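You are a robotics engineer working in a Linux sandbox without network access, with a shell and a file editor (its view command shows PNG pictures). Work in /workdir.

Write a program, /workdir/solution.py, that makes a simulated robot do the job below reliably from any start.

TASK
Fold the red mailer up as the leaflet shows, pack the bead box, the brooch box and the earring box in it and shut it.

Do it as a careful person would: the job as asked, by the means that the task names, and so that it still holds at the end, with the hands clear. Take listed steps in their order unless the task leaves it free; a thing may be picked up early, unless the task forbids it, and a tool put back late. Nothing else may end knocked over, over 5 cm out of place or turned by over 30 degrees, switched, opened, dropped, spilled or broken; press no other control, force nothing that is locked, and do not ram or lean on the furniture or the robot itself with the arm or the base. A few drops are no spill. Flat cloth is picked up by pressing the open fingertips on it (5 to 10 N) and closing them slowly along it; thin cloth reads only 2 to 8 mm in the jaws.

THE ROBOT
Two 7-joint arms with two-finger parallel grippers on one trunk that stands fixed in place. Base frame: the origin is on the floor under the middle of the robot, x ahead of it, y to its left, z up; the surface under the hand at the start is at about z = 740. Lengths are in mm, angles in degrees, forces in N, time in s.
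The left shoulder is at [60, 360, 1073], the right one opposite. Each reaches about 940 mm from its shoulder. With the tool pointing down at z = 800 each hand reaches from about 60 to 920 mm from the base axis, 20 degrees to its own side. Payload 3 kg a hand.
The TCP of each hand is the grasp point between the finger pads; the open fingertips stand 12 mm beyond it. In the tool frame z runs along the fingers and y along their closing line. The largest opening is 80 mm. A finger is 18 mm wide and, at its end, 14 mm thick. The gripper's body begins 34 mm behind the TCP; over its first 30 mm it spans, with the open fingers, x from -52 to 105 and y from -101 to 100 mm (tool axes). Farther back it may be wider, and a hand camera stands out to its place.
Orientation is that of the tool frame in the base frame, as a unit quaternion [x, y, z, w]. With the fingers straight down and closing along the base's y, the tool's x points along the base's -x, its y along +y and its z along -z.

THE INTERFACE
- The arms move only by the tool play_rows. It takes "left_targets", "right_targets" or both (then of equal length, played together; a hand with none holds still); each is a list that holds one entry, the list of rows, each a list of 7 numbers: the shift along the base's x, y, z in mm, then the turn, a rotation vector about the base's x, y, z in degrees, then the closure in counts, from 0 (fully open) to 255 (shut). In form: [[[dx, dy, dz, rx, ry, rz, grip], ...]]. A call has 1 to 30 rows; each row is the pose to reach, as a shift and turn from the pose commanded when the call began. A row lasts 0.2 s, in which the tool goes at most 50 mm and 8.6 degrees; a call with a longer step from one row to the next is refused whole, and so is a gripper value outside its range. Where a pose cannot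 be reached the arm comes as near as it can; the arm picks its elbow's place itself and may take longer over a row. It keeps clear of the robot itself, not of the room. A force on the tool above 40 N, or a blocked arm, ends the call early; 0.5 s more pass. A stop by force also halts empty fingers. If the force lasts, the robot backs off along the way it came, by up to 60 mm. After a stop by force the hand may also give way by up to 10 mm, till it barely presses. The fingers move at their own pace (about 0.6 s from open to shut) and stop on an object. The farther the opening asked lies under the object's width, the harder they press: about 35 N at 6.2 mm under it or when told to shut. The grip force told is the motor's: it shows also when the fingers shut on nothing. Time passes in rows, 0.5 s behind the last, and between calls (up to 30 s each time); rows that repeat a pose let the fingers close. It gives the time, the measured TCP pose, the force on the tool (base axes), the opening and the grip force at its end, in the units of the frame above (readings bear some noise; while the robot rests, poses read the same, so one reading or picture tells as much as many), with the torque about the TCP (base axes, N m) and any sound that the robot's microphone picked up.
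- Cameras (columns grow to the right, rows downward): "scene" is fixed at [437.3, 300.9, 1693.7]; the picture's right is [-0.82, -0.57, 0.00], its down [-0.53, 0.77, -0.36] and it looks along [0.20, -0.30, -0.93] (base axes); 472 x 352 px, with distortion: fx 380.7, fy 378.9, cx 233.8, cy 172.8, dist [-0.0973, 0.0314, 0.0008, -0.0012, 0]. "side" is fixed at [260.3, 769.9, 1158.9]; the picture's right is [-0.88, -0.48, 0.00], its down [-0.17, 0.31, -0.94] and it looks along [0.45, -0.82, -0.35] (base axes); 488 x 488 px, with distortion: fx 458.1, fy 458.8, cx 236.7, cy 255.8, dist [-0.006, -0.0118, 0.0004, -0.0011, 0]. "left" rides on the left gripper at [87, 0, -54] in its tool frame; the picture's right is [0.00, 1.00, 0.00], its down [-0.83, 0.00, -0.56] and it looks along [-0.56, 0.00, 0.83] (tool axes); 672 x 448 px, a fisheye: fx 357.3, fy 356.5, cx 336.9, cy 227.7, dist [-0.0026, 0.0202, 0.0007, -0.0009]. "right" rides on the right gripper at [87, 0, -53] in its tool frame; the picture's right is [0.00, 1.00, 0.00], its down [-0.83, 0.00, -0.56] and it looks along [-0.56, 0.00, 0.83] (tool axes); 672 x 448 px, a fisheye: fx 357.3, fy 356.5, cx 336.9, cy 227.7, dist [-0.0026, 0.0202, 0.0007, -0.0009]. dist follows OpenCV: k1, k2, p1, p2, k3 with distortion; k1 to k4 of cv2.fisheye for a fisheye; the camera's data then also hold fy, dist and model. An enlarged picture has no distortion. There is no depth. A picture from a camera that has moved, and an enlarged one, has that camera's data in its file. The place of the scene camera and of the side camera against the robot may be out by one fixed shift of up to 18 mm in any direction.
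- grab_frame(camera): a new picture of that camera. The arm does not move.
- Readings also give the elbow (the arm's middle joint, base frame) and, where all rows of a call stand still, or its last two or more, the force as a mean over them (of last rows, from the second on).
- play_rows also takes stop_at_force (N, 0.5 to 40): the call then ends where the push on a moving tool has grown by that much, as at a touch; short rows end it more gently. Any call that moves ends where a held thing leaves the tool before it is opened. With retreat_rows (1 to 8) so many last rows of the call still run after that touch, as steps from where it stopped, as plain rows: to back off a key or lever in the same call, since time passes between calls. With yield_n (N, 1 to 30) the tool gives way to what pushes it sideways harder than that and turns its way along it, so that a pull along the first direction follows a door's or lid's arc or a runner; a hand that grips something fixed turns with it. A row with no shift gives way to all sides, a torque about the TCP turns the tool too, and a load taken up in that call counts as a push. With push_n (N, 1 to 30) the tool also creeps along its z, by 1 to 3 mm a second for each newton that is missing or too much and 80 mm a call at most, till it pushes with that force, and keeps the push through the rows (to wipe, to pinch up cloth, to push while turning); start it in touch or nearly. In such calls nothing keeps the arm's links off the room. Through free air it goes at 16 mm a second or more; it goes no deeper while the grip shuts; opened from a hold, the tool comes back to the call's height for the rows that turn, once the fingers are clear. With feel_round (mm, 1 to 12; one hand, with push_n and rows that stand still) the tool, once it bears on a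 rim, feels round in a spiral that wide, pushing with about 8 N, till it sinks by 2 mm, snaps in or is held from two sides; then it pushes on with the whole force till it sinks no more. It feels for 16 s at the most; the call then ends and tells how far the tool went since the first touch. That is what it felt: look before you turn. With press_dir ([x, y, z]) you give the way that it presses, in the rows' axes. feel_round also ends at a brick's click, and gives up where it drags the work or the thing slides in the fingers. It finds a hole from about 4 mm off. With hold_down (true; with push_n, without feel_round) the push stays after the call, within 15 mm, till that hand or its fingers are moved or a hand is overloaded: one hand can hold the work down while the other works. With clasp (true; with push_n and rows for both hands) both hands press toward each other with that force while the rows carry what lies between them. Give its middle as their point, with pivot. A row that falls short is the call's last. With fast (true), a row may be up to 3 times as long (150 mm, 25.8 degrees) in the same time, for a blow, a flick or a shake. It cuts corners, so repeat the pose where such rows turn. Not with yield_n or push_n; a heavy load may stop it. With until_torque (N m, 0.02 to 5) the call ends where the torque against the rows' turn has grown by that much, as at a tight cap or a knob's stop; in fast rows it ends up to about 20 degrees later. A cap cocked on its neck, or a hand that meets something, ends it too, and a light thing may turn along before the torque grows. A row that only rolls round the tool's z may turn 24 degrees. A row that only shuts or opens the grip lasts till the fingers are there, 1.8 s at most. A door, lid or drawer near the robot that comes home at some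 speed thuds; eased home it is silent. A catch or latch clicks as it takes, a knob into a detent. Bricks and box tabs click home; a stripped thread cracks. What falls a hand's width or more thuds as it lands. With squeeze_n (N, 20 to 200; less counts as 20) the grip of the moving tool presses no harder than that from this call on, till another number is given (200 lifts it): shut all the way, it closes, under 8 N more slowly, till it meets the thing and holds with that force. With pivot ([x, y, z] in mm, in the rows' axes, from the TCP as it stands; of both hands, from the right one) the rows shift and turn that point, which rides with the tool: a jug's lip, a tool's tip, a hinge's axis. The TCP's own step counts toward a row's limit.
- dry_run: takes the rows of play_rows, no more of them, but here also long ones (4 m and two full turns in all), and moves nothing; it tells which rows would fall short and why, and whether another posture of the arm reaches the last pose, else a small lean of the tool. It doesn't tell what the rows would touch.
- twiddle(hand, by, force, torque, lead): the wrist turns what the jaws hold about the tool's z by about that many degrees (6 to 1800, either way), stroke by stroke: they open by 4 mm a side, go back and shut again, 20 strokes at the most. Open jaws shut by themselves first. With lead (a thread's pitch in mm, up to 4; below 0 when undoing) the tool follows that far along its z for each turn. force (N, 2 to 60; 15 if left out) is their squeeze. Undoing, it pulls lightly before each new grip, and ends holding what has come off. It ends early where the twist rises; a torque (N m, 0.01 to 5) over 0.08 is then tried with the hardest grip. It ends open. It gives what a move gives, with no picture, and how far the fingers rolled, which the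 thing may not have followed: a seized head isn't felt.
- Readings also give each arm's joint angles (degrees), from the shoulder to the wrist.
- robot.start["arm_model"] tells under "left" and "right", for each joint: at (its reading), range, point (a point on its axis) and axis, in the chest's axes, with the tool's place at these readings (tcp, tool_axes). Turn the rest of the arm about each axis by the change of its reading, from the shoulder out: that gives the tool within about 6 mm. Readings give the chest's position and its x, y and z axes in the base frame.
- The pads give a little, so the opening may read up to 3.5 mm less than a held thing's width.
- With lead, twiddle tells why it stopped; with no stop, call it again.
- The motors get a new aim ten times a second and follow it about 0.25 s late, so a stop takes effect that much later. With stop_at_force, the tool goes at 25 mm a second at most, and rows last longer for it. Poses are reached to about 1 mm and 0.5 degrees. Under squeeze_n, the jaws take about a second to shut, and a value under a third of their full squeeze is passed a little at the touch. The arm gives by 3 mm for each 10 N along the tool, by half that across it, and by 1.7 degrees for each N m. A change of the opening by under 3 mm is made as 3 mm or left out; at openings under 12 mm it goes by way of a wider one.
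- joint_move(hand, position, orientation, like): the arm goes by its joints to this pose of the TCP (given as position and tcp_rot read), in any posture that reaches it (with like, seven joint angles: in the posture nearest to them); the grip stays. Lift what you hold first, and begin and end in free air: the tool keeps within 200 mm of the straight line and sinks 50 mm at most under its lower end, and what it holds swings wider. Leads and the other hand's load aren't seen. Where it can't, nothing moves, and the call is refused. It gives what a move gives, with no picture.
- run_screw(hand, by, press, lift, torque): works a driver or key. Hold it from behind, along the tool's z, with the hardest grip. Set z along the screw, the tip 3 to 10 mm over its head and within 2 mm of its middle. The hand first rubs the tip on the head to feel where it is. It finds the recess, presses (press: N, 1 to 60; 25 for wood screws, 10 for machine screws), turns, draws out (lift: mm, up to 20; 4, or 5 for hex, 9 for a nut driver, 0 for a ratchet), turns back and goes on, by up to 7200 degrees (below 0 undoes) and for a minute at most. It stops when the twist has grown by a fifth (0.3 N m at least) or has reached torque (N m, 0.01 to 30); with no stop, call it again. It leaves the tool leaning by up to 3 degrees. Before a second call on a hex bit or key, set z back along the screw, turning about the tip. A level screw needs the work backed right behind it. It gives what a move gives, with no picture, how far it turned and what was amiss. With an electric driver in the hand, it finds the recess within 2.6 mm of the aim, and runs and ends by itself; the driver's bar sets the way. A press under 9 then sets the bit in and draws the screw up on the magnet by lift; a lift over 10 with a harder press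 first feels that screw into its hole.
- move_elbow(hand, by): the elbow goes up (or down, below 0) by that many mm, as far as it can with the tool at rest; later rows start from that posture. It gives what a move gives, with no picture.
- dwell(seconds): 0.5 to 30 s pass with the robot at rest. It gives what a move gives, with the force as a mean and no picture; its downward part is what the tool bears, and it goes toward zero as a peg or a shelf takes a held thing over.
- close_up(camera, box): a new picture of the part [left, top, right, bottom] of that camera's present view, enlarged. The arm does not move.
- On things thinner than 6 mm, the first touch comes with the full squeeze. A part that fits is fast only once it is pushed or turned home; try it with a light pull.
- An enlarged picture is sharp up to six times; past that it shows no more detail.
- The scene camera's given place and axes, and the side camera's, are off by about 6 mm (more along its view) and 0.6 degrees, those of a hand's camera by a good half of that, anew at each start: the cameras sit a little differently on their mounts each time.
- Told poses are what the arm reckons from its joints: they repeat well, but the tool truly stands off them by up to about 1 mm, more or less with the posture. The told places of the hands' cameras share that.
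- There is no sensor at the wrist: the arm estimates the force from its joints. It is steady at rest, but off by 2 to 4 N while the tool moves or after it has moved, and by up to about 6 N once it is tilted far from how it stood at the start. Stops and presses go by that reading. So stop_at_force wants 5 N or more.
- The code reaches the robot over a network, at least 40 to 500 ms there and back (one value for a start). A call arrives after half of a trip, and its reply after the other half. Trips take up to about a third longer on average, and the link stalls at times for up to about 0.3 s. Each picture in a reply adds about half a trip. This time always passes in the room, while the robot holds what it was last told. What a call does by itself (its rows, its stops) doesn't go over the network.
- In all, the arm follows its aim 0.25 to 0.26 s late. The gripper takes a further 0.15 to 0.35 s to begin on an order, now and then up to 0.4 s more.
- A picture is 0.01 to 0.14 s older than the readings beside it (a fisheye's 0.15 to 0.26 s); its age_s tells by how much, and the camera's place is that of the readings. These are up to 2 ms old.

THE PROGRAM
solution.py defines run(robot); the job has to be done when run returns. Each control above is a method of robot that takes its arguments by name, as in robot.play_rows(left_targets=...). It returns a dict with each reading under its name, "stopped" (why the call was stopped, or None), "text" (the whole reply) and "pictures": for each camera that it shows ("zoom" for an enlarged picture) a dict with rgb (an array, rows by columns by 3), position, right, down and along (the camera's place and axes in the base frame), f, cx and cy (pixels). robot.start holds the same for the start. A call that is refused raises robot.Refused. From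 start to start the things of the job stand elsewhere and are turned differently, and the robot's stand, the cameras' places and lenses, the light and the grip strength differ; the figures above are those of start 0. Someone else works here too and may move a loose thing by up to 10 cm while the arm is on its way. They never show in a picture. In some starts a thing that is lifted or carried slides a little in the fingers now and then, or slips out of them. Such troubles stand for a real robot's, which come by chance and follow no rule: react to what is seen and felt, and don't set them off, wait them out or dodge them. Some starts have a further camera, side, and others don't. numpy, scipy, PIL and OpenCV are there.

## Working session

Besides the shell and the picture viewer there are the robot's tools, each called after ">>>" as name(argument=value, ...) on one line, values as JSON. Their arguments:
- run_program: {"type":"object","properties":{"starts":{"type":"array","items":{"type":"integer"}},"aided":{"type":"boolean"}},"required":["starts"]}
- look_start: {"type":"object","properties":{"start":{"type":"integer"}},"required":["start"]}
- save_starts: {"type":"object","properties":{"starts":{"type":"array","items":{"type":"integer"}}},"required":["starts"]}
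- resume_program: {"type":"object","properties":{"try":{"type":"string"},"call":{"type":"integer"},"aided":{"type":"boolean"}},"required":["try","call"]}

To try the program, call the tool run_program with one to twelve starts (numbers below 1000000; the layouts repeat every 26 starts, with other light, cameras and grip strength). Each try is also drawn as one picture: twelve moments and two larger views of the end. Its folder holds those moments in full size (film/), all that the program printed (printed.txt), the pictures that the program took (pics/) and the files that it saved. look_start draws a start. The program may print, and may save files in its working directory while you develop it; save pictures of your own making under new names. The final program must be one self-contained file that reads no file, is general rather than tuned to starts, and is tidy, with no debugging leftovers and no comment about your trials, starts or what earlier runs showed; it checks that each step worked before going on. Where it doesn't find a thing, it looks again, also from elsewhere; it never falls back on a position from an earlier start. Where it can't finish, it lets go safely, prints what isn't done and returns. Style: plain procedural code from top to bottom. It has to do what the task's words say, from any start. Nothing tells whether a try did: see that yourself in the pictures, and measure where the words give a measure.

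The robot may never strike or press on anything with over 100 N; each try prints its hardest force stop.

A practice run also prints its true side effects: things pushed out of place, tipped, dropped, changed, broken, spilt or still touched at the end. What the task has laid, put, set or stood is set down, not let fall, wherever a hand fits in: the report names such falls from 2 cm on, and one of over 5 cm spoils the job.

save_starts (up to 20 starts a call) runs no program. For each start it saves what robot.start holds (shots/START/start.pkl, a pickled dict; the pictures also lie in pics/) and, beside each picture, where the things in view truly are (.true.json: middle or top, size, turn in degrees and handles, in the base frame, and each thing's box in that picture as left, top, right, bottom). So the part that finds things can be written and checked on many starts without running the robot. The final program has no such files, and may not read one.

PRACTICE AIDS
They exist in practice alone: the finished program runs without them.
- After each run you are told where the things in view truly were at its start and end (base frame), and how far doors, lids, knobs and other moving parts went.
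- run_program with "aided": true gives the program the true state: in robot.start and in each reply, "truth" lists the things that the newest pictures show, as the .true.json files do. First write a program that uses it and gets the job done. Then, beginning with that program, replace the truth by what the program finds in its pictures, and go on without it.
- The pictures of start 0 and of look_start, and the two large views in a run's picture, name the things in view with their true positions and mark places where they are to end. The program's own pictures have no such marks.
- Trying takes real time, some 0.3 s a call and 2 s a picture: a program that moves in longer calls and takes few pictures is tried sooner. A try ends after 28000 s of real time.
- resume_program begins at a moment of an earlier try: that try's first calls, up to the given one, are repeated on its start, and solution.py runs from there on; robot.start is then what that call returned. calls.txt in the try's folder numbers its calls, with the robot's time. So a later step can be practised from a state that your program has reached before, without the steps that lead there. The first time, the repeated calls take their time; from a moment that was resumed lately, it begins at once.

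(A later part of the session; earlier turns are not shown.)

```bash
cd /workdir/dev; cat vt.py; for f in vt1 vt2 vt3 vt4 vt5 vt6 e10 e9 e8 l10 l11 rec bik env top; do echo "## $f"; cat $f.py; done; nproc; free -g
```

```text
import pickle,glob,sys,time,numpy as np,cv2
g={}; exec(open('/workdir/src/p1.py').read(),g); globals().update(g)
def reset():
    known.clear(); known.update({'x':0,'y':0,'yaw':0,'z':740.,**{k:0. for k in CREASES},**{k:0. for s in NAME for k in mount_keys(s)}})
def ld(f):
    d=pickle.load(open(f,'rb')); v=make_view(LEFT if f.endswith('left.pkl') else RIGHT,d['pic']); v['truth']={t['name']:t for t in d['truth']}; return v
def draw(v,state,reach=3,z=1):
    im=cv2.resize(np.ascontiguousarray(v['rgb'][...,::-1]),None,fx=z,fy=z,interpolation=cv2.INTER_CUBIC); panel,flat,px,n,found=mailer_edges(v,state,reach); P=panel_poses(state)
    for a,f,ok in zip(panel,flat,found):
        q=(project(v,state,P[a][0]+P[a][1]@f)+0.5)*z-0.5; cv2.circle(im,tuple(np.round(q).astype(int)),1,(0,255,0) if ok else (255,0,0),-1)
    return im
def sheet(I,per=2,f='/workdir/v/a.png'):
    I=I+[I[0]*0]*(-len(I)%per); cv2.imwrite(f,np.vstack([np.hstack(I[i:i+per]) for i in range(0,len(I),per)]))
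## vt1
from vt import *
for d in sorted(glob.glob('/workdir/runs/028*')):
    reset(); t0=time.time(); sv=[ld(f'{d}/survey_{h}.pkl') for h in('right','left')]; cal=[ld(f) for f in sorted(glob.glob(d+'/cal*.pkl'))]
    m=[t for t in pickle.load(open(d+'/start.pkl','rb'))['truth'] if t['name']=='red mailer'][0]
    pose,q=search_blank(sv); known.update(pose); t1=time.time()
    s,sh=fit_mailer(sv[:1],dict(known),{'x':10,'y':10,'yaw':3},(12,6,3)); 
    print(d[-8:],m['centre'],m['yaw'],'coarse',pose,round(q,2),'| one',np.round([s['x'],s['y'],s['yaw']],1),round(sh,2),round(t1-t0,1))
    D={'x':10,'y':10,'yaw':3,'z':0.01,**{k:(3,3,6,0.4,0.4,0.4)[i] for h in NAME for i,k in enumerate(mount_keys(h))}}
    s,sh=fit_mailer(sv[:1]+cal,s,D,(16,8,4,2)); print('   all',np.round([s['x'],s['y'],s['yaw'],s['z']],2),round(sh,2),[np.round([s[k] for k in mount_keys(h)],2).tolist() for h in NAME],round(time.time()-t1,1))
    for v in sv+cal:
        s2,sh=fit_mailer([v],s,{'x':10,'y':10,'yaw':3},(4,2)); print('  ',np.round([s2[k]-s[k] for k in('x','y','yaw')],1),round(sh,2),end='')
    print(); pickle.dump(s,open(d+'/state.pkl','wb'))
sheet([draw(v,s) for v in [sv[0]]+cal[:3]])
## vt2
from vt import *
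def stats(v,c,yaw):
    known.update(x=c[0],y=c[1],yaw=yaw); P=np.array([in_room(vec(u,w,3)) for u in range(-70,71,10) for w in range(-100,200,10)]); px=project(v,known,P); ok=in_sight(v,px)
    if ok.sum()<20: return ''
    col=pick_up_pixels(v['colour'],px[ok][None])[0]; r=pick_up_pixels(v['redness'],px[ok][None])[0]
    P=np.array([in_room(vec(u,w,0)) for u in (-170,-160,160,170) for w in range(70,140,10)]); px=project(v,known,P); ok=in_sight(v,px); w=pick_up_pixels(v['colour'],px[ok][None])[0] if ok.any() else np.zeros((1,3))
    return f'{np.median(col,0).astype(int).tolist()} {np.percentile(r,[10,50,90]).round(2).tolist()} wood{np.median(w,0).astype(int).tolist()}'.replace(', ',',')
for k in range(26):
    reset(); s=pickle.load(open(f'/workdir/shots/{k}/start.pkl','rb'))
    import json
    T={t['name']:t for f in glob.glob(f'/workdir/shots/{k}/pics/*.true.json') for t in (lambda j:j if isinstance(j,list) else j['things'])(json.load(open(f)))}; m=T['red mailer']
    v=make_view(RIGHT,s['pictures']['right']); vl=make_view(LEFT,s['pictures']['left']); print(k,stats(v,m['centre'],m['yaw']),'|',stats(vl,m['centre'],m['yaw']))
## vt3
from vt import *
import scipy; print(scipy.__version__)
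np.set_printoptions(suppress=True,linewidth=200)
for d in sorted(glob.glob('/workdir/runs/028*'))[:4]:
    s=pickle.load(open(d+'/state.pkl','rb')); s['z']=740.; print(d)
    for f in sorted(glob.glob(d+'/cal*.pkl')+glob.glob(d+'/survey*.pkl'),key=lambda f:f[-9:]+f):
        v=ld(f); D={k:(30 if i<3 else 4) for i,k in enumerate(mount_keys(v['side']))}
        s2,sh=fit_mailer([v],s,D,(8,4,2,2)); panel,flat,px,n,found=mailer_edges(v,s2,2); P=panel_poses(s2); Q=np.array([P[a][0]+P[a][1]@q for a,q in zip(panel,flat)]); r=((project(v,s2,Q)-px)*n).sum(1)[found]
        print('  ',f.split('/')[-1][:-4].ljust(13),np.round([s2[k] for k in D],2),len(r),round(r.mean(),2),round(r.std(),2),v['age_s'])
## vt4
from vt import *
np.set_printoptions(suppress=True,linewidth=200)
acc={}; im=[]
Y,X=np.meshgrid(np.arange(285,-130,-0.5),np.arange(-10,235,0.5),indexing='ij'); tot=np.zeros(X.shape+(3,)); cnt=np.zeros(X.shape)
for d in sorted(glob.glob('/workdir/runs/028*')):
    s=pickle.load(open(d+'/state.pkl','rb')); s['z']=740.
    for f in sorted(glob.glob(d+'/cal*.pkl')):
        v=ld(f); D={k:(30 if i<3 else 4) for i,k in enumerate(mount_keys(v['side']))}
        s2,sh=fit_mailer([v],s,D,(8,4,2,2)); panel,flat,px,n,found=mailer_edges(v,s2,3); P=panel_poses(s2)
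        for a,q,p,nn,ok in zip(panel,flat,px,n,found):
            if not ok: continue
            pts,nr=OUTLINES[a]; i=np.linalg.norm(pts[:,:2]-q[:2],axis=1).argmin(); Q=P[a][0]+P[a][1]@q
            p0=project(v,s2,Q); k=(project(v,s2,Q+P[a][1]@nr[i])-p0)@nn
            acc.setdefault((a.replace('left ','').replace('right ',''),round(abs(q[0]),1),round(q[1],1)),[]).append((p-p0)@nn/k)
        known.update(s2); o,ax=mailer_frame()
        for sg in(1,-1):
            pp=project(v,s2,o+np.dstack([X*sg,Y,X*0+CARD])@ax.T); ok=in_sight(v,pp); tot+=pick_up_pixels(np.float32(v['rgb']),pp)*ok[...,None]; cnt+=ok
last=None
for k,r in sorted(acc.items(),key=lambda kv:(kv[0][0],np.arctan2(kv[0][2]-np.mean([p[1] for p in PANELS[kv[0][0] if kv[0][0] in PANELS else 'right '+kv[0][0]][3]]),kv[0][1]-np.mean([p[0] for p in PANELS[kv[0][0] if kv[0][0] in PANELS else 'right '+kv[0][0]][3]])))):
    if len(r)<8: continue
    if k[0]!=last: print('\n'+k[0],end=': '); last=k[0]
    print(f'({k[1]:.0f},{k[2]:.0f}){np.median(r):+.1f}',end=' ')
I=np.uint8(tot/np.maximum(cnt,1)[...,None])[...,::-1]; I=cv2.resize(I,None,fx=1.5,fy=1.5,interpolation=cv2.INTER_CUBIC)
for n,p in PANELS.items():
    if not n.startswith('left'): cv2.polylines(I,[np.int32([(((u+10)*2+0.5)*1.5*8-4,((285-w)*2+0.5)*1.5*8-4) for u,w in p[3]])],True,(255,255,0),1,cv2.LINE_AA,3)
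cv2.imwrite('/workdir/v/a.png',I)
## vt5
from vt import *
I=[]
for d in sorted(glob.glob('/workdir/runs/028*')):
    known.update(pickle.load(open(d+'/state.pkl','rb'))); im=np.zeros(MAP_X.shape+(3,),np.float32); n=np.zeros(MAP_X.shape)
    for h in('right','left'):
        c,seen=from_above(ld(f'{d}/survey_{h}.pkl'),'colour'); im+=c*seen[...,None]; n+=seen
    im=np.uint8(im/np.maximum(n,1)[...,None])[...,::-1].copy()
    for c,yaw in(((570,-200),-95),):
        for p in PANELS.values(): cv2.polylines(im,[np.int32(to_cells(np.array(p[3])@turn(H,yaw)[:2,:2].T+c))],True,(0,255,255))
    im=im[::-1,::-1].copy(); cv2.putText(im,d[-2:],(3,16),0,0.6,(0,255,255),2); I.append(im)
sheet(I,3)
## vt6
from vt import *
F=['028_start10/far_be','028_start13/far_ea','028_start21/far_br','028_start12/near_br','028_start25/near_ea','028_start18/near_be']
I=[]
for f in F:
    v=ld(f'/workdir/runs/{f}_left.pkl'); w=np.uint8(np.clip(v['warmth']*600+100,0,255)); 
    I+=[cv2.resize(x,(448,299),interpolation=cv2.INTER_AREA) for x in(v['rgb'][...,::-1],np.dstack([w]*3))]
sheet([np.vstack(I[i:i+2]) for i in range(0,12,2)],3)
## e10
def eye(target,heading,dist,tilt):
    R=rz(heading)@rv([0,1,0],24-tilt)@DOWN; ray=rz(heading)@A([sd(tilt),0,-cd(tilt)])
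    return A(target,float)-ray*dist-R@A([87,0,-54.]),R
def still(h,p,R):
    q=path(h,[(p,R,80)]); play({h:q+q[-1:]*2})
def run(robot):
    init(robot); mailer_truth(robot.start); save('start',{k:v for k,v in robot.start.items()})
    q={h:path(h,[(A([470,y,1070.]),DOWN,80)]) for h,y in(('left',170),('right',-230))}; play({h:v+v[-1:]*2 for h,v in q.items()})
    keep('survey','right'); keep('survey','left'); T=truth()
    go('left',A([470,330,1070.])); t=W([0,45,0])
    for k,a in enumerate(((-50,330,20),(15,330,35),(85,330,20))): still('right',*eye(t,*a)); keep(f'cal{k}','right')
    go('right',A([430,-520,1050.]),DOWN)
    for k,a in enumerate(((-15,330,35),(-90,330,25))): still('left',*eye(t,*a)); keep(f'cal{k}','left')
    for n in('bead box','brooch box','earring box'):
        if n not in T: continue
        c=A(T[n]['centre']); a=(T[n]['yaw']+90)%180-90
        still('left',*eye(c,-15,210,28)); keep('far_'+n[:2],'left')
        if np.hypot(c[0]-60,c[1]-360)<780: still('left',c+[0,0,60],rz(a)@DOWN); keep('near_'+n[:2],'left'); go('left',c+[0,0,130])
## e9
def run(robot):
    init(robot); cams(robot); set_mailer((589,-171),-92); look(); st('start')
    for k in list(SH):
        if 'ear' in k or 'outer' in k or 'top' in k or 'inner' in k: del SH[k]
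    transit('left',A([720,60,1000.]),rz(-10)@rv([0,1,0],-25)@DOWN,80,200); keep('leaflet','left')
    transit('left',A([520,250,960.]),DOWN,80,200); keep('boxes','left'); T=truth()
    for n,u,lean in(('bead box',-44,15),('earring box',42,-15),('brooch box',-2,0)):
        b=T[n]; pack(b['centre'],b['yaw'],762,b['size'][1],u,lean)
        go('left',*std([0,-20,150]),80); keep('packed_'+n[:2],'left'); log({k:np.round(Minv(v['centre'])).tolist() for k,v in truth().items() if 'box' in k}); look()
    park(-1)
    pinch_front(1,90,60,24); crease_tuck(-1); fold_wing(-1,gap=13); leave_front(1); park(1); park(-1); look(); st('half'); hold_wall(-1); fold_wing(1,gap=13); shut(1); park(1); park(-1); look(); st('end')
## e8
def run(robot):
    init(robot); cams(robot); set_mailer((588,-170),-92); S['grip']['right']=0
    seat(-1); unclamp(-1); park(-1); unpinch(1); park(1); look(); st('walls done')
    for k in list(SH):
        if 'ear' in k or 'outer' in k or 'top' in k or 'inner' in k: del SH[k]
    pinch_front(1,90,60,24); crease_tuck(-1); fold_wing(-1); leave_front(1); park(1); park(-1); look(); st('half'); hold_wall(-1); fold_wing(1); shut(1); park(1); park(-1); look(); st('end')
## l10
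import sim,time,pickle,re,sys
g=sim.load('lib0.py','lib1.py','u1.py'); globals().update(g)
r=sim.Robot((590,-171),-92,ik=True); x,cmd,grip=pickle.load(open('B.pkl','rb')); r.restore(x); init(r); S['cmd'],S['grip']=cmd,grip; mailer_truth(); look()
for k in list(SH):
    if 'ear' in k or 'outer' in k or 'top' in k or 'inner' in k: del SH[k]
pinch_front(1,90,60,24); crease_tuck(-1); fold_wing(-1); leave_front(1); park(1); look(); hold_wall(-1); fold_wing(1); shut(1); r.sheet(per=6)
## l11
import sim,time,pickle,re,sys
import numpy as np
g=sim.load('lib0.py','lib1.py','u1.py'); globals().update(g)
bx=[((564,173),173,(55,36)),((580,250),168,(46,46)),((596,326),164,(50,40))]
r=sim.Robot((590,-171),-92,ik=True,boxes=bx); x,cmd,grip=pickle.load(open('B.pkl','rb')); x=list(x)
x[0]=np.r_[x[0],r.d.qpos[len(x[0]):]]; x[1]=np.r_[x[1],r.m.qpos_spring[len(x[1]):]]; x[2]=np.r_[x[2],r.m.jnt_stiffness[len(x[2]):]]
r.restore(x); init(r); S['cmd'],S['grip']=cmd,grip; mailer_truth(); look()
for k in list(SH):
    if 'ear' in k or 'outer' in k or 'top' in k or 'inner' in k: del SH[k]
for i,u,lean in((0,-46,15),(2,44,-15),(1,-2,0)):
    pack(bx[i][0],bx[i][1],756,bx[i][2][1],u,lean); look()
    print([np.round(Minv(r.d.body(f'box{j}').xpos*1000),1).tolist() for j in range(3)])
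r.sheet(per=6)
## rec
import sim,time,pickle,re,sys
import numpy as np
g=sim.load('lib0.py','lib1.py','u1.py'); g['log']=lambda *a:None; g['shot']=lambda *a,**k:None
REC=[]; stage=['']; play0=g['play']
def play(paths,**kw):
    for h,v in paths.items():
        for p,R,w in v: REC.append((stage[0],h,g['Minv'](p),g['M']['R'].T@R))
    return play0(paths,**kw)
g['play']=play; globals().update(g)
r=sim.Robot((575,-160),-92); init(r); mailer_truth()
def do(n,code): stage[0]=n; exec(code,g); look(); print(n,{k:round(ang(k)) for k in SH.values()},flush=True)
do('lift','lift_front()'); do('carry','carry((575,-160),-92)'); do('back','raise_back((575,-160),-92)')
do('over','hold_side(-1); look(); overfold_back(); look(); overfold_front(48)'); do('ears','ears(1); release("left"); look(); hold_side(1); look(); ears(-1); release("right"); park(1)')
for s in(1,-1): do(f'wall{s}',f'raise_flap({s}); roll({s}); unclamp({s}); park({s}); unpinch({-s}); park({-s})')
do('pack',"transit('left',*std([-44,-4,90],0,(15,0))); transit('left',*std([0,-4,80])); transit('left',*std([42,-4,90],0,(-15,0))); park(-1)")
do('tuck','pinch_front(1,90,60,24); crease_tuck(-1); fold_wing(-1,gap=13); leave_front(1); park(1); park(-1)')
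do('shut','hold_wall(-1); fold_wing(1,gap=13); shut(1)')
pickle.dump(REC,open('rec.pkl','wb')); print(len(REC))
## bik
from kin import *
def brod(a,t):
    K=A([[0,-a[2],a[1]],[a[2],0,-a[0]],[-a[1],a[0],0]]); return np.eye(3)+np.sin(t)[:,None,None]*K+(1-np.cos(t))[:,None,None]*(K@K)
def bfk(h,q):
    m=AM[h]; n=len(q); R=np.tile(np.eye(3),(n,1,1)); t=np.tile(CH,(n,1)); pts=[];ax=[]
    for i in range(7):
        a=unit(m['axis'][i]); p=A(m['point'][i]); pts.append(R@p+t); ax.append(R@a)
        Ri=brod(a,np.radians(q[:,i]-m['at'][i])); t=t+np.einsum('nij,nj->ni',R,p-Ri@p); R=R@Ri
    return R@A(m['tcp'])+t,R@A(m['tool_axes']).T,np.stack(pts,1),np.stack(ax,1)
def bik(h,p,R,q,it=5):
    m=AM[h]; lim=A(m['range']); mid=lim.mean(1); half=(lim[:,1]-lim[:,0])/2; q=q.copy()
    for k in range(it+1):
        p1,R1,pts,ax=bfk(h,q)
        e=np.c_[(p-p1)/300,Rot.from_matrix(R@R1.transpose(0,2,1)).as_rotvec()]
        if k==it: break
        J=np.concatenate([np.cross(ax,p1[:,None]-pts)/300,ax],2).transpose(0,2,1)
        n=np.linalg.norm(e,axis=1,keepdims=True); e=e*np.minimum(1,0.3/(n+1e-9))
        Ji=J.transpose(0,2,1)@np.linalg.inv(J@J.transpose(0,2,1)+1e-3*np.eye(6))
        s=(q-mid)/half; g=-0.15*s**7-0.01*s*A([1,0,1,0,1,0,0])
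        dq=(Ji@e[...,None]+(np.eye(7)-Ji@J)@g[...,None]*(k<it-2))[...,0]
        q=np.clip(q+np.degrees(dq),lim[:,0]+2,np.minimum(lim[:,1]-2,999)); q[:,3]=np.maximum(q[:,3],29)
    return q,np.linalg.norm(e[:,:3],axis=1)*300,np.degrees(np.linalg.norm(e[:,3:],axis=1)),pts
def slack(h,p,R):
    z=R[...,2]; d=p-207*z-A([60,360 if h=='left' else -360,1073]); al=(d*z).sum(-1); pe=np.sqrt((d*d).sum(-1)-al**2)
    return 719-np.hypot(al,pe-88)
## env
import sim,pickle,numpy as np
REC=pickle.load(open('rec.pkl','rb')); A=np.array
P0=np.vstack([sim.CLOUD,A([(x,s*(y+40),z) for x,y,z in sim.FING for s in(1,-1)])]); N=A(sim.CN+['fing']*(2*len(sim.FING)))
out={}
for st,h,p,R in REC:
    Q=P0@R.T+p
    for lim in(10,28):
        m=Q[:,2]<lim
        if m.any():
            o=out.setdefault((st,h,lim),[999,-999,999,-999,set()]); q=Q[m]
            o[0]=min(o[0],q[:,0].min()); o[1]=max(o[1],q[:,0].max()); o[2]=min(o[2],q[:,1].min()); o[3]=max(o[3],q[:,1].max()); o[4]|=set(N[m])
for k,o in out.items(): print(k,np.round(o[:4]).astype(int).tolist(),sorted(map(str,o[4])))
## top
from lib0 import *
import glob
I=[]
for k in range(26):
    s=pickle.load(open(f'/workdir/shots/{k}/start.pkl','rb')); c=s['pictures']['scene']
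    T={t['name']:t for f in glob.glob(f'/workdir/shots/{k}/pics/*.true.json') for t in (lambda j:j if isinstance(j,list) else j['things'])(json.load(open(f)))}
    Y,X=np.meshgrid(np.arange(400,-650,-3.5),np.arange(1050,300,-3.5))
    q=project(c,np.stack([X,Y,X*0+740],-1)).reshape(*X.shape,2).astype(np.float32)
    im=cv2.remap(np.ascontiguousarray(c['rgb'][...,::-1]),q[...,0],q[...,1],cv2.INTER_LINEAR)
    px=lambda x,y:(int((400-y)/3.5),int((1050-x)/3.5))
    for x in range(400,1001,100): cv2.line(im,px(x,400),px(x,385),(0,255,255))
    P=[px(*(A([585,-170])+rz(-92)[:2,:2]@p)) for p in((-222,-53),(222,-53),(222,53),(-222,53))]; cv2.polylines(im,[A(P)],True,(0,255,255))
    cv2.putText(im,str(k),(3,16),0,0.6,(0,255,255),2); I.append(im)
    m=T['red mailer']; o=f"{k:2d} M{np.round(m['centre']).astype(int).tolist()} {m['yaw']:.0f} side={'side' in s['pictures']:d} "
    for n in('bead box','brooch box','earring box'):
        if n in T: o+=f" {n[:2]}{np.round(T[n]['centre'][:2]).astype(int).tolist()} {T[n]['yaw']:.0f} {T[n]['size'] if k<1 else ''}"
    print(o,np.round(s['left_position']).astype(int).tolist(),np.round(s['right_position']).astype(int).tolist())
I+=[I[0]*0]*4
cv2.imwrite('/workdir/v/top.png',np.vstack([np.hstack(I[i:i+6]) for i in range(0,30,6)]))
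2
               total        used        free      shared  buff/cache   available
Mem:               3           0           3           0           0           3
Swap:              0           0           0
```

```bash
cd /workdir/dev; cat sim.py kin.py scan.py; ls ../runs; ls ../runs/028_start10 ../runs/027_start9 ../shots/0 ../shots/0/pics
```

```text
"""rough stand-in for the robot and the mailer, for trying paths"""
import numpy as np, mujoco, cv2, pickle, copy
from scipy.spatial.transform import Rotation as Rot
from scipy.spatial import ConvexHull
import kin
A=np.array; T=2.7
def mir(P): return [(-u,v) for u,v in P]
def rect(u0,u1,v0,v1): return [(u0,v0),(u1,v0),(u1,v1),(u0,v1)]
PAN=[('base',None,None,None,rect(-87,87,-50.3,50.3),0),
 ('front wall','base',(0,-51.5),(-1,0),rect(-84,84,-114.5,-52.8),170),
 ('back wall','base',(0,51.5),(1,0),rect(-84,84,52.8,113.3),170),
 ('lid','back wall',(0,114.6),(1,0),rect(-77,77,115.9,213),154),
 ('tuck flap','lid',(0,214),(1,0),[(-73.5,215.3),(73.5,215.3),(73.5,252),(69,264),(57,271),(-57,271),(-69,264),(-73.5,252)],147)]
ear=[(86.3,54.8),(128,54.8),(132.5,59),(132.5,97.7),(106.5,111.2),(86.3,112.7)]
wing=[(78.3,118),(92,122),(106,130),(118,143),(127,160),(131,175),(132,190),(78.3,210)]
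for s,n in((1,'right'),(-1,'left')):
    f=(lambda P:P) if s>0 else mir; ax=(0,-s)
    PAN+=[(n+' front ear','front wall',(85*s,-83),ax,f([(u,-v) for u,v in ear]),58),(n+' back ear','back wall',(85*s,83),ax,f(ear),58),
      (n+' outer wall','base',(88.3*s,0),ax,f(rect(89.6,150.5,-53,53)),106),(n+' wall top',n+' outer wall',(151.3*s,0),ax,f(rect(152,157.5,-49,49)),100),
      (n+' inner wall',n+' wall top',(158.2*s,0),ax,f([(159,-49),(219.3,-46),(219.3,46),(159,49)]),98),(n+' lid wing','lid',(77*s,164),ax,f(wing),92)]
def box(x0,x1,y0,y1,z0,z1): return [(x,y,z) for x in(x0,x1) for y in(y0,y1) for z in(z0,z1)]
def cyl(r,z0,z1): return [(r*np.cos(a),r*np.sin(a),z) for a in np.arange(12)*np.pi/6 for z in(z0,z1)]
HAND={'body':box(-22,22,-101,101,-34,-40)+box(-31,31,-100,100,-45,-100),'blk':box(-52,-28,-19,19,-43,-85),
 'cam':[(87+a*0.83+b*0.56,y,-54+a*0.56-b*0.83) for a in(-14,14) for b in(0,26) for y in(-15,15)],
 'rod':box(30,36,-4,4,-100,-108)+box(88,94,-4,4,-66,-74),'wrist':cyl(50,-100,-290)}
FING=[(x,y,z) for x,z in((-9,9.5),(9,9.5),(-6.5,12),(6.5,12)) for y in(0,14)]+box(-9,9,0,1,-6,-5)+box(-10.5,10.5,8,25,-25,-40)
from scipy.spatial import cKDTree
CLOUD=[];CN=[]
for n,P in HAND.items():
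    P=A(P,float); hl=ConvexHull(P); rg=np.random.default_rng(0)
    for t in hl.simplices:
        ar=np.linalg.norm(np.cross(P[t[1]]-P[t[0]],P[t[2]]-P[t[0]]))/2
        Q=np.vstack([P[t[:1]],rg.dirichlet([1,1,1],int(ar/150)+1)@P[t]]); CLOUD+=list(Q); CN+=[n]*len(Q)
CLOUD=A(CLOUD)
def vs(P): return ' '.join(f'{c/1000:.5f}' for p in P for c in p)
class Refused(Exception): pass
class Robot:
    Refused=Refused
    def __init__(s,c=(575,-190),yaw=-95,mu=1.0,k=0.22,setf=0.55,peak=0.55,ik=False,boxes=()):
        s.k=k; s.setf=setf; s.peak=peak; s.ik=ik; s.shots=[]; s.worst={}
        assets=''; s.mesh={}
        def mesh(n,P,extra=''):
            nonlocal assets; assets+=f'<mesh name="{n}" vertex="{vs(P)}"/>'; s.mesh[n]=A(P,float); return f'<geom name="{n}" type="mesh" mesh="{n}" {extra}/>'
        def body(p):
            n,par,piv,ax,P,L=p; area=ConvexHull(P).volume
            x=f'<body name="{n}"'+(f' pos="{c[0]/1000} {c[1]/1000} {(740+T/2)/1000}" euler="0 0 {yaw}"><freejoint/>' if par is None else
              f'><joint name="{n}" pos="{piv[0]/1000} {piv[1]/1000} 0" axis="{ax[0]} {ax[1]} 0" stiffness="{k*5.73*L/170}" damping="{0.006*L/170}" frictionloss="{0.008*L/170}" armature="2e-5" range="-60 178"/>')
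            x+=mesh(n,[(u,v,z) for u,v in P for z in(-T/2,T/2)],f'mass="{area*0.5e-6}"')
            return x+''.join(body(q) for q in PAN if q[1]==n)+'</body>'
        w=body(PAN[0])
        for h in('left','right'):
            ct=f'contype="2" conaffinity="1" friction="{mu}"'
            w+=f'<body name="{h}0" gravcomp="1"><inertial pos="0 0 0" mass="0.5" diaginertia=".003 .003 .003"/>'+''.join(f'<joint name="{h}{i}" type="slide" axis="{a}" stiffness="6700" damping="130"/>' for i,a in enumerate(('1 0 0','0 1 0','0 0 1')))
            w+=f'<joint name="{h}b" type="ball" stiffness="34" damping="0.7"/><body name="{h}" gravcomp="1"><inertial pos="0 0 0" mass="0.5" diaginertia=".003 .003 .003"/><joint name="{h}z" type="slide" axis="0 0 1" stiffness="6700" damping="130"/>'
            w+=''.join(mesh(h+' '+n,P,ct) for n,P in HAND.items())
            for sg in(1,-1): w+=f'<body name="{h}f{sg}" gravcomp="1"><joint name="{h}f{sg}" type="slide" axis="0 {sg} 0" damping="60" armature="0.2"/>'+mesh(f'{h} finger{sg}',[(x,y*sg,z) for x,y,z in FING],ct+' mass="0.05"')+''.join(f'<geom name="{h} pad{sg}{x}{z}" type="sphere" size="0.002" pos="{x/1000} {sg*0.0017} {z/1000}" mass="0.001" {ct}/>' for x in(-7,7) for z in(-4,10))+'</body>'
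            w+='</body></body>'
        for i,(p,a,sz) in enumerate(boxes):
            w+=f'<body name="box{i}" pos="{p[0]/1000} {p[1]/1000} 0.748" euler="0 0 {a}"><freejoint/>'+mesh(f'box{i}',box(-sz[0]/2,sz[0]/2,-sz[1]/2,sz[1]/2,-8,8),'mass="0.025"')+'</body>'
        act=''.join(f'<position joint="{h}f1" kp="22000" forcerange="-70 70"/>' for h in('left','right'))
        eq=''.join(f'<joint joint1="{h}f1" joint2="{h}f-1" solref="0.002 1"/>' for h in('left','right'))
        xml=f'''<mujoco><option timestep="0.001" integrator="implicitfast" cone="elliptic" impratio="30"><flag multiccd="enable"/></option>
        <default><geom friction="{min(mu,0.6)}" solref="0.003 1" solimp="0.97 0.995 0.001"/></default><asset>{assets}</asset>
        <worldbody><geom name="table" type="plane" size="2 2 .1" pos="0 0 0.74"/>{w}</worldbody><equality>{eq}</equality><actuator>{act}</actuator></mujoco>'''
        s.m=m=mujoco.MjModel.from_xml_string(xml); s.d=mujoco.MjData(m)
        s.hq=A([m.joint(p[0]).qposadr[0] for p in PAN[1:]]); s.names=[p[0] for p in PAN[1:]]; s.top=np.zeros(len(s.hq)); s.rest=s.top*0; s.locked={}; s.hj=A([m.joint(p[0]).id for p in PAN[1:]]); s.My=A([p[5] for p in PAN[1:]])*k/170
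        s.cmd={'left':(A([533.9,313.6,991.7]),Rot.from_quat([0,1,0,0])),'right':(A([555.,-180.8,995.8]),Rot.from_quat([0,1,0,0]))}
        s.w={'left':80.,'right':80.}; s.wt=dict(s.w); s.q={h:A(kin.AM[h]['at'],float) for h in s.w}
        for h in s.cmd:
            s.aim(h,*s.cmd[h]); a=m.joint(h+'0').qposadr[0]; s.d.qpos[a:a+7]=m.qpos_spring[a:a+7]; s.d.qpos[a+8:a+10]=0.04
        s.d.ctrl[:]=0.04; s.notes=[]; s.run(0.2); s.start=s.reply()
    def aim(s,h,p,R):
        a=s.m.joint(h+'0').qposadr[0]; q=R.as_quat(); s.m.qpos_spring[a:a+3]=p/1000; s.m.qpos_spring[a+3:a+7]=q[[3,0,1,2]]
    def law(s):
        t=np.degrees(s.top); t2=np.maximum(t,17); now=np.degrees(s.d.qpos[s.hq])
        s.rest=np.maximum(s.rest,0.5*np.maximum(0,t-7)); s.rest+=np.maximum(0,0.6*(now-4)-s.rest)*(t>14)*0.005/3.5
        s.m.qpos_spring[s.hq]=np.radians(s.rest)
        s.m.jnt_stiffness[s.hj]=s.My*(1+s.peak*np.exp(-(t2-17)/30))/np.radians(t2-s.setf*(t2-7))
    def force(s,h):
        a=s.m.joint(h+'0').qposadr[0]; v=s.m.joint(h+'0').dofadr[0]
        return 6700*(s.d.qpos[a:a+3]-s.m.qpos_spring[a:a+3])+130*s.d.qvel[v:v+3]
    def run(s,t,f=None):
        n=int(round(t/0.005)); m,d=s.m,s.d
        for i in range(n):
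            if f: f((i+1)/n)
            for j,h in enumerate(('left','right')):
                s.w[h]+=np.clip(s.wt[h]-s.w[h],-0.65,0.65); d.ctrl[j]=s.w[h]/2000
            mujoco.mj_step(m,d,5)
            s.top=np.maximum(s.top,d.qpos[s.hq]); s.law()
            for side in('left','right'):
                ii=[s.names.index(side+n) for n in(' outer wall',' wall top',' inner wall')]; a=np.degrees(d.qpos[s.hq[ii]])
                if side not in s.locked and a[0]>84 and a.sum()>265: s.locked[side]=ii; s.notes.append('click '+side)
                if side in s.locked:
                    m.qpos_spring[s.hq[ii]]=np.pi/2
                    for k in ii: m.jnt_stiffness[m.joint(s.names[k]).id]=3
        for i in range(d.ncon):
            c=d.contact[i]; a,b=m.geom(c.geom1).name,m.geom(c.geom2).name
            if any(k in a+b for k in(' body',' blk',' cam',' rod',' wrist')):
                F=np.zeros(6); mujoco.mj_contactForce(m,d,i,F); k=a+'/'+b
                if F[0]>0.05: s.worst[k]=max(s.worst.get(k,0),round(F[0],1))
    def gap(s):
        Q=[CLOUD@s.d.body(h).xmat.reshape(3,3).T+s.d.body(h).xpos*1000 for h in('left','right')]
        d,j=cKDTree(Q[0]).query(Q[1],distance_upper_bound=40); i=d.argmin()
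        return (d[i]/1000,CN[j[i]],CN[i]) if np.isfinite(d[i]) else (1,)
    def reply(s,stopped=None):
        m,d=s.m,s.d; r={'clock':round(d.time,1),'stopped':stopped,'pictures':{}}
        for h in s.cmd:
            b=d.body(h); r[h+'_position']=b.xpos*1000; r[h+'_tcp_rot']=b.xquat[[1,2,3,0]].copy(); r[h+'_ft_force']=s.force(h)
            r[h+'_grip_width']=float(d.joint(h+'f1').qpos[0]+d.joint(h+'f-1').qpos[0])*1000
        b=d.body('base'); R=b.xmat.reshape(3,3)
        r['truth']=[{'name':'red mailer','centre':b.xpos*1000,'yaw':np.degrees(np.arctan2(R[1,0],R[0,0])),'tilt':int(round(np.degrees(np.arccos(min(1,R[2,2])))))}]
        r['truth']+=[{'name':'red mailer '+n,'now':np.degrees(d.qpos[q]),'pivot':d.joint(n).xanchor*1000} for n,q in zip(s.names,s.hq)]
        if s.worst: s.notes.append('hit '+str({k:float(v) for k,v in s.worst.items()})); s.worst={}
        r['text']='\n'.join(s.notes+([stopped] if stopped else [])) or 'clock'; s.notes=[]
        return r
    def play_rows(s,left_targets=None,right_targets=None,**kw):
        rows={h:A(v[0]) for h,v in(('left',left_targets),('right',right_targets)) if v}; c0=dict(s.cmd); stop=None; bad={}; near=(1,)
        for i in range(len(next(iter(rows.values())))):
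            old=dict(s.cmd); dr={}
            for h,v in rows.items():
                if 'push_n' in kw: z=A(kw.get('press_dir',old[h][1].as_matrix()[:,2]),float); c0[h]=(c0[h][0]+z*np.clip(0.15*(kw['push_n']+s.force(h)@z),-3,3),c0[h][1])
                s.cmd[h]=(c0[h][0]+v[i,:3],Rot.from_rotvec(v[i,3:6],degrees=True)*c0[h][1]); s.wt[h]=80*(1-v[i,6]/255)
                dr[h]=(s.cmd[h][1]*old[h][1].inv()).as_rotvec()
                if np.linalg.norm(s.cmd[h][0]-old[h][0])>50.01 or np.linalg.norm(dr[h])>np.radians(24.1): raise Refused('long row')
                if s.ik:
                    s.q[h],e,er,pts=kin.ik(h,s.cmd[h][0],s.cmd[h][1].as_matrix(),s.q[h],10)
                    if e>3 or er>2 or pts[5][2]<800: bad[h]=(round(e),round(er),np.round(s.q[h]).astype(int).tolist(),int(pts[5][2]))
            qs={h:(Rot.from_rotvec(np.outer(np.arange(1,41)/40,dr[h]))*old[h][1]).as_quat()[:,[3,0,1,2]] for h in rows}
            ad={h:s.m.joint(h+'0').qposadr[0] for h in rows}
            def f(t):
                for h in rows:
                    a=ad[h]; s.m.qpos_spring[a:a+3]=(old[h][0]+t*(s.cmd[h][0]-old[h][0]))/1000; s.m.qpos_spring[a+3:a+7]=qs[h][int(round(t*40))-1]
            s.run(0.2,f); near=min(near,s.gap()) if i%2==0 else near
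            for h in s.cmd:
                if np.linalg.norm(s.force(h))>45: stop=f'force {h} row {i} {np.round(s.force(h))}'
            if stop:
                for h in s.cmd: s.cmd[h]=(s.d.body(h).xpos*1000,s.cmd[h][1]); s.aim(h,*s.cmd[h])
                break
        if bad: s.notes.append(f'IK {bad}')
        if near[0]<0.03: s.notes.append(f'hands near {near[0]*1000:.0f} {near[1:]}')
        s.run(0.5); return s.reply(stop)
    def dwell(s,seconds): s.run(seconds); return s.reply()
    def preset(s,d):
        for n,a in d.items():
            i=s.names.index(n); s.top[i]=np.radians(a); s.rest[i]=0.6*(a-4); s.law(); s.d.qpos[s.hq[i]]=s.m.qpos_spring[s.hq[i]]
        s.run(0.3); s.start=s.reply()
    def state(s): return copy.deepcopy((s.d.qpos,s.m.qpos_spring,s.m.jnt_stiffness,s.top,s.rest,s.locked,s.cmd,s.w,s.wt,s.q))
    def restore(s,x):
        s.d.qpos[:],s.m.qpos_spring[:],s.m.jnt_stiffness[:],s.top,s.rest,s.locked,s.cmd,s.w,s.wt,s.q=copy.deepcopy(x); s.d.qvel[:]=0; s.run(0.1); s.start=s.reply()
    def shot(s,tag,views=((-50,28),),focus=(0,20,60),k=0.85,n=360):
        b=s.d.body('base'); Rb=b.xmat.reshape(3,3); yaw=np.degrees(np.arctan2(Rb[1,0],Rb[0,0])); Rm=Rot.from_euler('z',yaw,degrees=True).as_matrix(); c=A([*b.xpos[:2]*1000,740])+Rm@A(focus,float)
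        for az,el in views:
            a,e=np.radians(az),np.radians(el); eye=Rm@A([np.cos(a)*np.cos(e),np.sin(a)*np.cos(e),np.sin(e)]); rt=Rm@A([-np.sin(a),np.cos(a),0]); up=np.cross(eye,rt)
            im=np.full((n,n,3),225,np.uint8); zb=np.full((n,n),-1e9); X,Y=np.meshgrid(np.arange(n),np.arange(n))
            for name,P in s.mesh.items():
                bb=s.d.body(s.m.geom(name).bodyid[0]); Q=(P@bb.xmat.reshape(3,3).T+bb.xpos*1000-c)@A([rt,-up,eye]).T*k+[n/2,n/2,0]; hull=ConvexHull(Q)
                col=A((60,60,200) if name in s.names or name=='base' else (60,160,60) if name.startswith('box') else (90,90,90) if 'finger' in name or 'cam' in name or 'blk' in name else (220,190,150) if 'left' in name else (170,220,220))
                for tri,eq in zip(hull.simplices,hull.equations):
                    if eq[2]<0.02: continue
                    mk=np.zeros((n,n),np.uint8); cv2.fillConvexPoly(mk,np.round(Q[tri,:2]*8).astype(np.int32),1,shift=3); mk=mk>0
                    z=np.minimum(-(eq[0]*X[mk]+eq[1]*Y[mk]+eq[3])/eq[2],Q[tri,2].max()); ok=z>zb[mk]; yy,xx=Y[mk][ok],X[mk][ok]; zb[yy,xx]=z[ok]
                    im[yy,xx]=col*(0.62+0.38*(eq[:3]@[-0.45,-0.7,0.55]))
            cv2.putText(im,tag,(4,14),0,0.5,(0,0,0),1); s.shots.append(im)
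    def sheet(s,f='/workdir/v/s.png',per=4):
        I=s.shots+[s.shots[0]*0]*(-len(s.shots)%per); cv2.imwrite(f,np.vstack([np.hstack(I[i:i+per]) for i in range(0,len(I),per)]))
def load(*files):
    g={}
    for f in files: exec(open('/workdir/dev/'+f).read(),g)
    g['log']=print; g['snap']=lambda *a,**k:None; g['cams']=lambda r:None
    return g
from lib0 import *
_S=pickle.load(open('/workdir/shots/0/start.pkl','rb')); AM=_S['arm_model']; CH=A([0,0,1073.])
def _rod(a,t):
    K=A([[0,-a[2],a[1]],[a[2],0,-a[0]],[-a[1],a[0],0]]); return np.eye(3)+np.sin(t)*K+(1-np.cos(t))*K@K
def fk(h,q):
    m=AM[h]; R=np.eye(3); t=CH.copy(); pts=[];ax=[]
    for i in range(7):
        a=unit(m['axis'][i]); p=A(m['point'][i]); pts.append(R@p+t); ax.append(R@a)
        Ri=_rod(a,np.radians(q[i]-m['at'][i])); t=t+R@(p-Ri@p); R=R@Ri
    return R@A(m['tcp'])+t,R@A(m['tool_axes']).T,A(pts),A(ax)
def ik(h,p,R,q0=None,it=60):
    m=AM[h]; lim=A(m['range']); q=A(m['at'] if q0 is None else q0,float).copy(); mid=lim.mean(1); half=(lim[:,1]-lim[:,0])/2
    for k in range(it):
        p1,R1,pts,ax=fk(h,q)
        e=np.r_[(p-p1)/300,Rot.from_matrix(R@R1.T).as_rotvec()]
        J=np.vstack([np.cross(ax,p1-pts).T/300,ax.T])
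        n=np.linalg.norm(e); e=e*min(1,0.3/(n+1e-9))
        Ji=J.T@np.linalg.inv(J@J.T+1e-3*np.eye(6))
        s=(q-mid)/half; g=-0.15*s**7-0.01*s*A([1,0,1,0,1,0,0])
        dq=Ji@e+(np.eye(7)-Ji@J)@g*(k<it-8)
        q=np.clip(q+np.degrees(dq),lim[:,0]+2,lim[:,1]-2)
        if n<1e-3 and k>6: break
    p1,R1,pts,ax=fk(h,q)
    return q,np.linalg.norm(p-p1),np.degrees(Rot.from_matrix(R@R1.T).magnitude()),pts
def reach(h,p,R,q0=None,turn=None):
    """follow a straight path from q0"""
    q=A(AM[h]['at'] if q0 is None else q0,float); p0,R0,_,_=fk(h,q)
    for pp,RR in interp(p0,R0,p,R,nsteps(p0,R0,p,R,80,20)): q,e,er,pts=ik(h,pp,RR,q,12)
    return ik(h,p,R,q)
def show(tag,h,p,R,q0=None):
    q,e,er,pts=reach(h,p,R,q0)
    print(f"{tag:22s}{h[0]} q{np.round(q).astype(int).tolist()} err {e:.0f}/{er:.0f} elbow{np.round(pts[3]).astype(int).tolist()} wrist{np.round(pts[5]).astype(int).tolist()}")
    return q
if __name__=='__main__':
    p,R,pts,ax=fk('right',[-1.6,63.7,30.4,72.3,-15.6,85.0,-154.3]); print(p,Rot.from_matrix(R).as_quat(),pts[3])
    show('t','right',p,R,[10,20,4,110,0,56,-100])
    def pose(pos,az,tilt,cam_up=True):
        d=A([np.cos(np.radians(az)),np.sin(np.radians(az)),0]); z=d*np.sin(np.radians(tilt))+A([0,0,-np.cos(np.radians(tilt))])
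        return A(pos,float),frame(z,(d+[0,0,1e-3]) if cam_up else -d)
    for pos in([520,-200,790],[620,-250,790]):
      for az in(0,45,90,135,180,-45,-90):
        q=None
        # turn first while upright
        for a in np.linspace(180,az if az<=180 else az,6): q=reach('right',*pose(pos,a,1),q)[0]
        for t in (45,70): q=show(f'{pos[0]} az{az} t{t} camup','right',*pose(pos,az,t),q)
    for pos in([520,-100,790],[620,-170,790]):
      for az in(0,-45,-90,-135):
        q=None
        for a in np.linspace(-180,az,6): q=reach('left',*pose(pos,a,1),q)[0]
        for t in (20,45,70): q=show(f'{pos[0]} az{az} t{t} camup','left',*pose(pos,az,t),q)
from bik import *
import sys
REC=pickle.load(open('rec.pkl','rb'))
X=np.arange(490,660,20); Y=np.arange(-70,-290,-20); YAW=A([-86,-91,-96,-101,-106])
G=A([(x,y,a) for a in YAW for x in X for y in Y],float); Q=A([rz(a) for a in G[:,2]]); C=np.c_[G[:,:2],G[:,0]*0+740]
q={h:np.tile(AM[h]['at'],(len(G),1)).astype(float) for h in('left','right')}; last={}; first={}; crit={}
for i,(st,h,p,R) in enumerate(REC):
    if st in('lift',): continue
    if h in last and np.linalg.norm(p-last[h][0])<14 and np.abs(R-last[h][1]).max()<0.1: continue
    P=C+Q@p; RR=Q@R; q[h],e,er,pts=bik(h,P,RR,q[h],6 if h in last else 40); last[h]=(p,R)
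    sl=slack(h,P,RR); bad=((e>4)|(er>2.5)); far=sl<6
    for j in np.flatnonzero(bad|far):
        lim=A(AM[h]['range']); jj=np.minimum(q[h][j]-lim[:,0],lim[:,1]-q[h][j]).argmin()+1
        k=(st,h,'r' if far[j] else f'q{jj}'); first.setdefault(j,{}).setdefault(k,0); first[j][k]+=1; crit.setdefault(k,{}).setdefault(i,0); crit[k][i]+=1
L={k:chr((97 if k[2]=='r' else 65)+sum((kk[2]=='r')==(k[2]=='r') for kk in list(crit)[:n])) for n,k in enumerate(crit)}
for k,c in crit.items():
    i=max(c,key=c.get); _,h,p,R=REC[i]; print(L[k],k,c[i],'tip',np.round(p+12*R[:,2]).astype(int).tolist(),'z',np.round(R[:,2],2).tolist())
ch=A([(''.join(L[k] for k in first.get(j,{}))[:2] or '.').ljust(2) for j in range(len(G))]).reshape(len(YAW),len(X),len(Y))
print(YAW,Y)
for i in range(len(X))[::-1]: print(X[i],'|'.join(''.join(ch[a,i]) for a in range(len(YAW))))
003_start2
004_start9
005_start9
006_start9
007_start9
008_start9
009_start9
010_start9
011_start9
012_start9
013_start9
014_start9
015_start2
016_start9
017_start9
018_start9
019_start9
020_start9
021_start9
022_start9
023_start9
024_start9
025_start9
026_start9
027_start9
028_start10
028_start12
028_start13
028_start18
028_start21
028_start25
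../runs/027_start9:
boxes_left.pkl
calls.txt
film
film.png
leaflet_left.pkl
log.txt
packed_be_left.pkl
packed_br_left.pkl
packed_ea_left.pkl
pics
printed.txt
solution.py

../runs/028_start10:
cal0_left.pkl
cal0_right.pkl
cal1_left.pkl
cal1_right.pkl
cal2_right.pkl
calls.txt
far_be_left.pkl
far_br_left.pkl
far_ea_left.pkl
film
film.png
near_be_left.pkl
near_br_left.pkl
near_ea_left.pkl
pics
printed.txt
solution.py
start.pkl
state.pkl
survey_left.pkl
survey_right.pkl

../shots/0:
pics
start.pkl

../shots/0/pics:
000_left.json
000_left.png
000_left.true.json
000_right.json
000_right.png
000_right.true.json
000_scene.json
000_scene.png
000_scene.true.json
000_side.json
000_side.png
000_side.true.json
```

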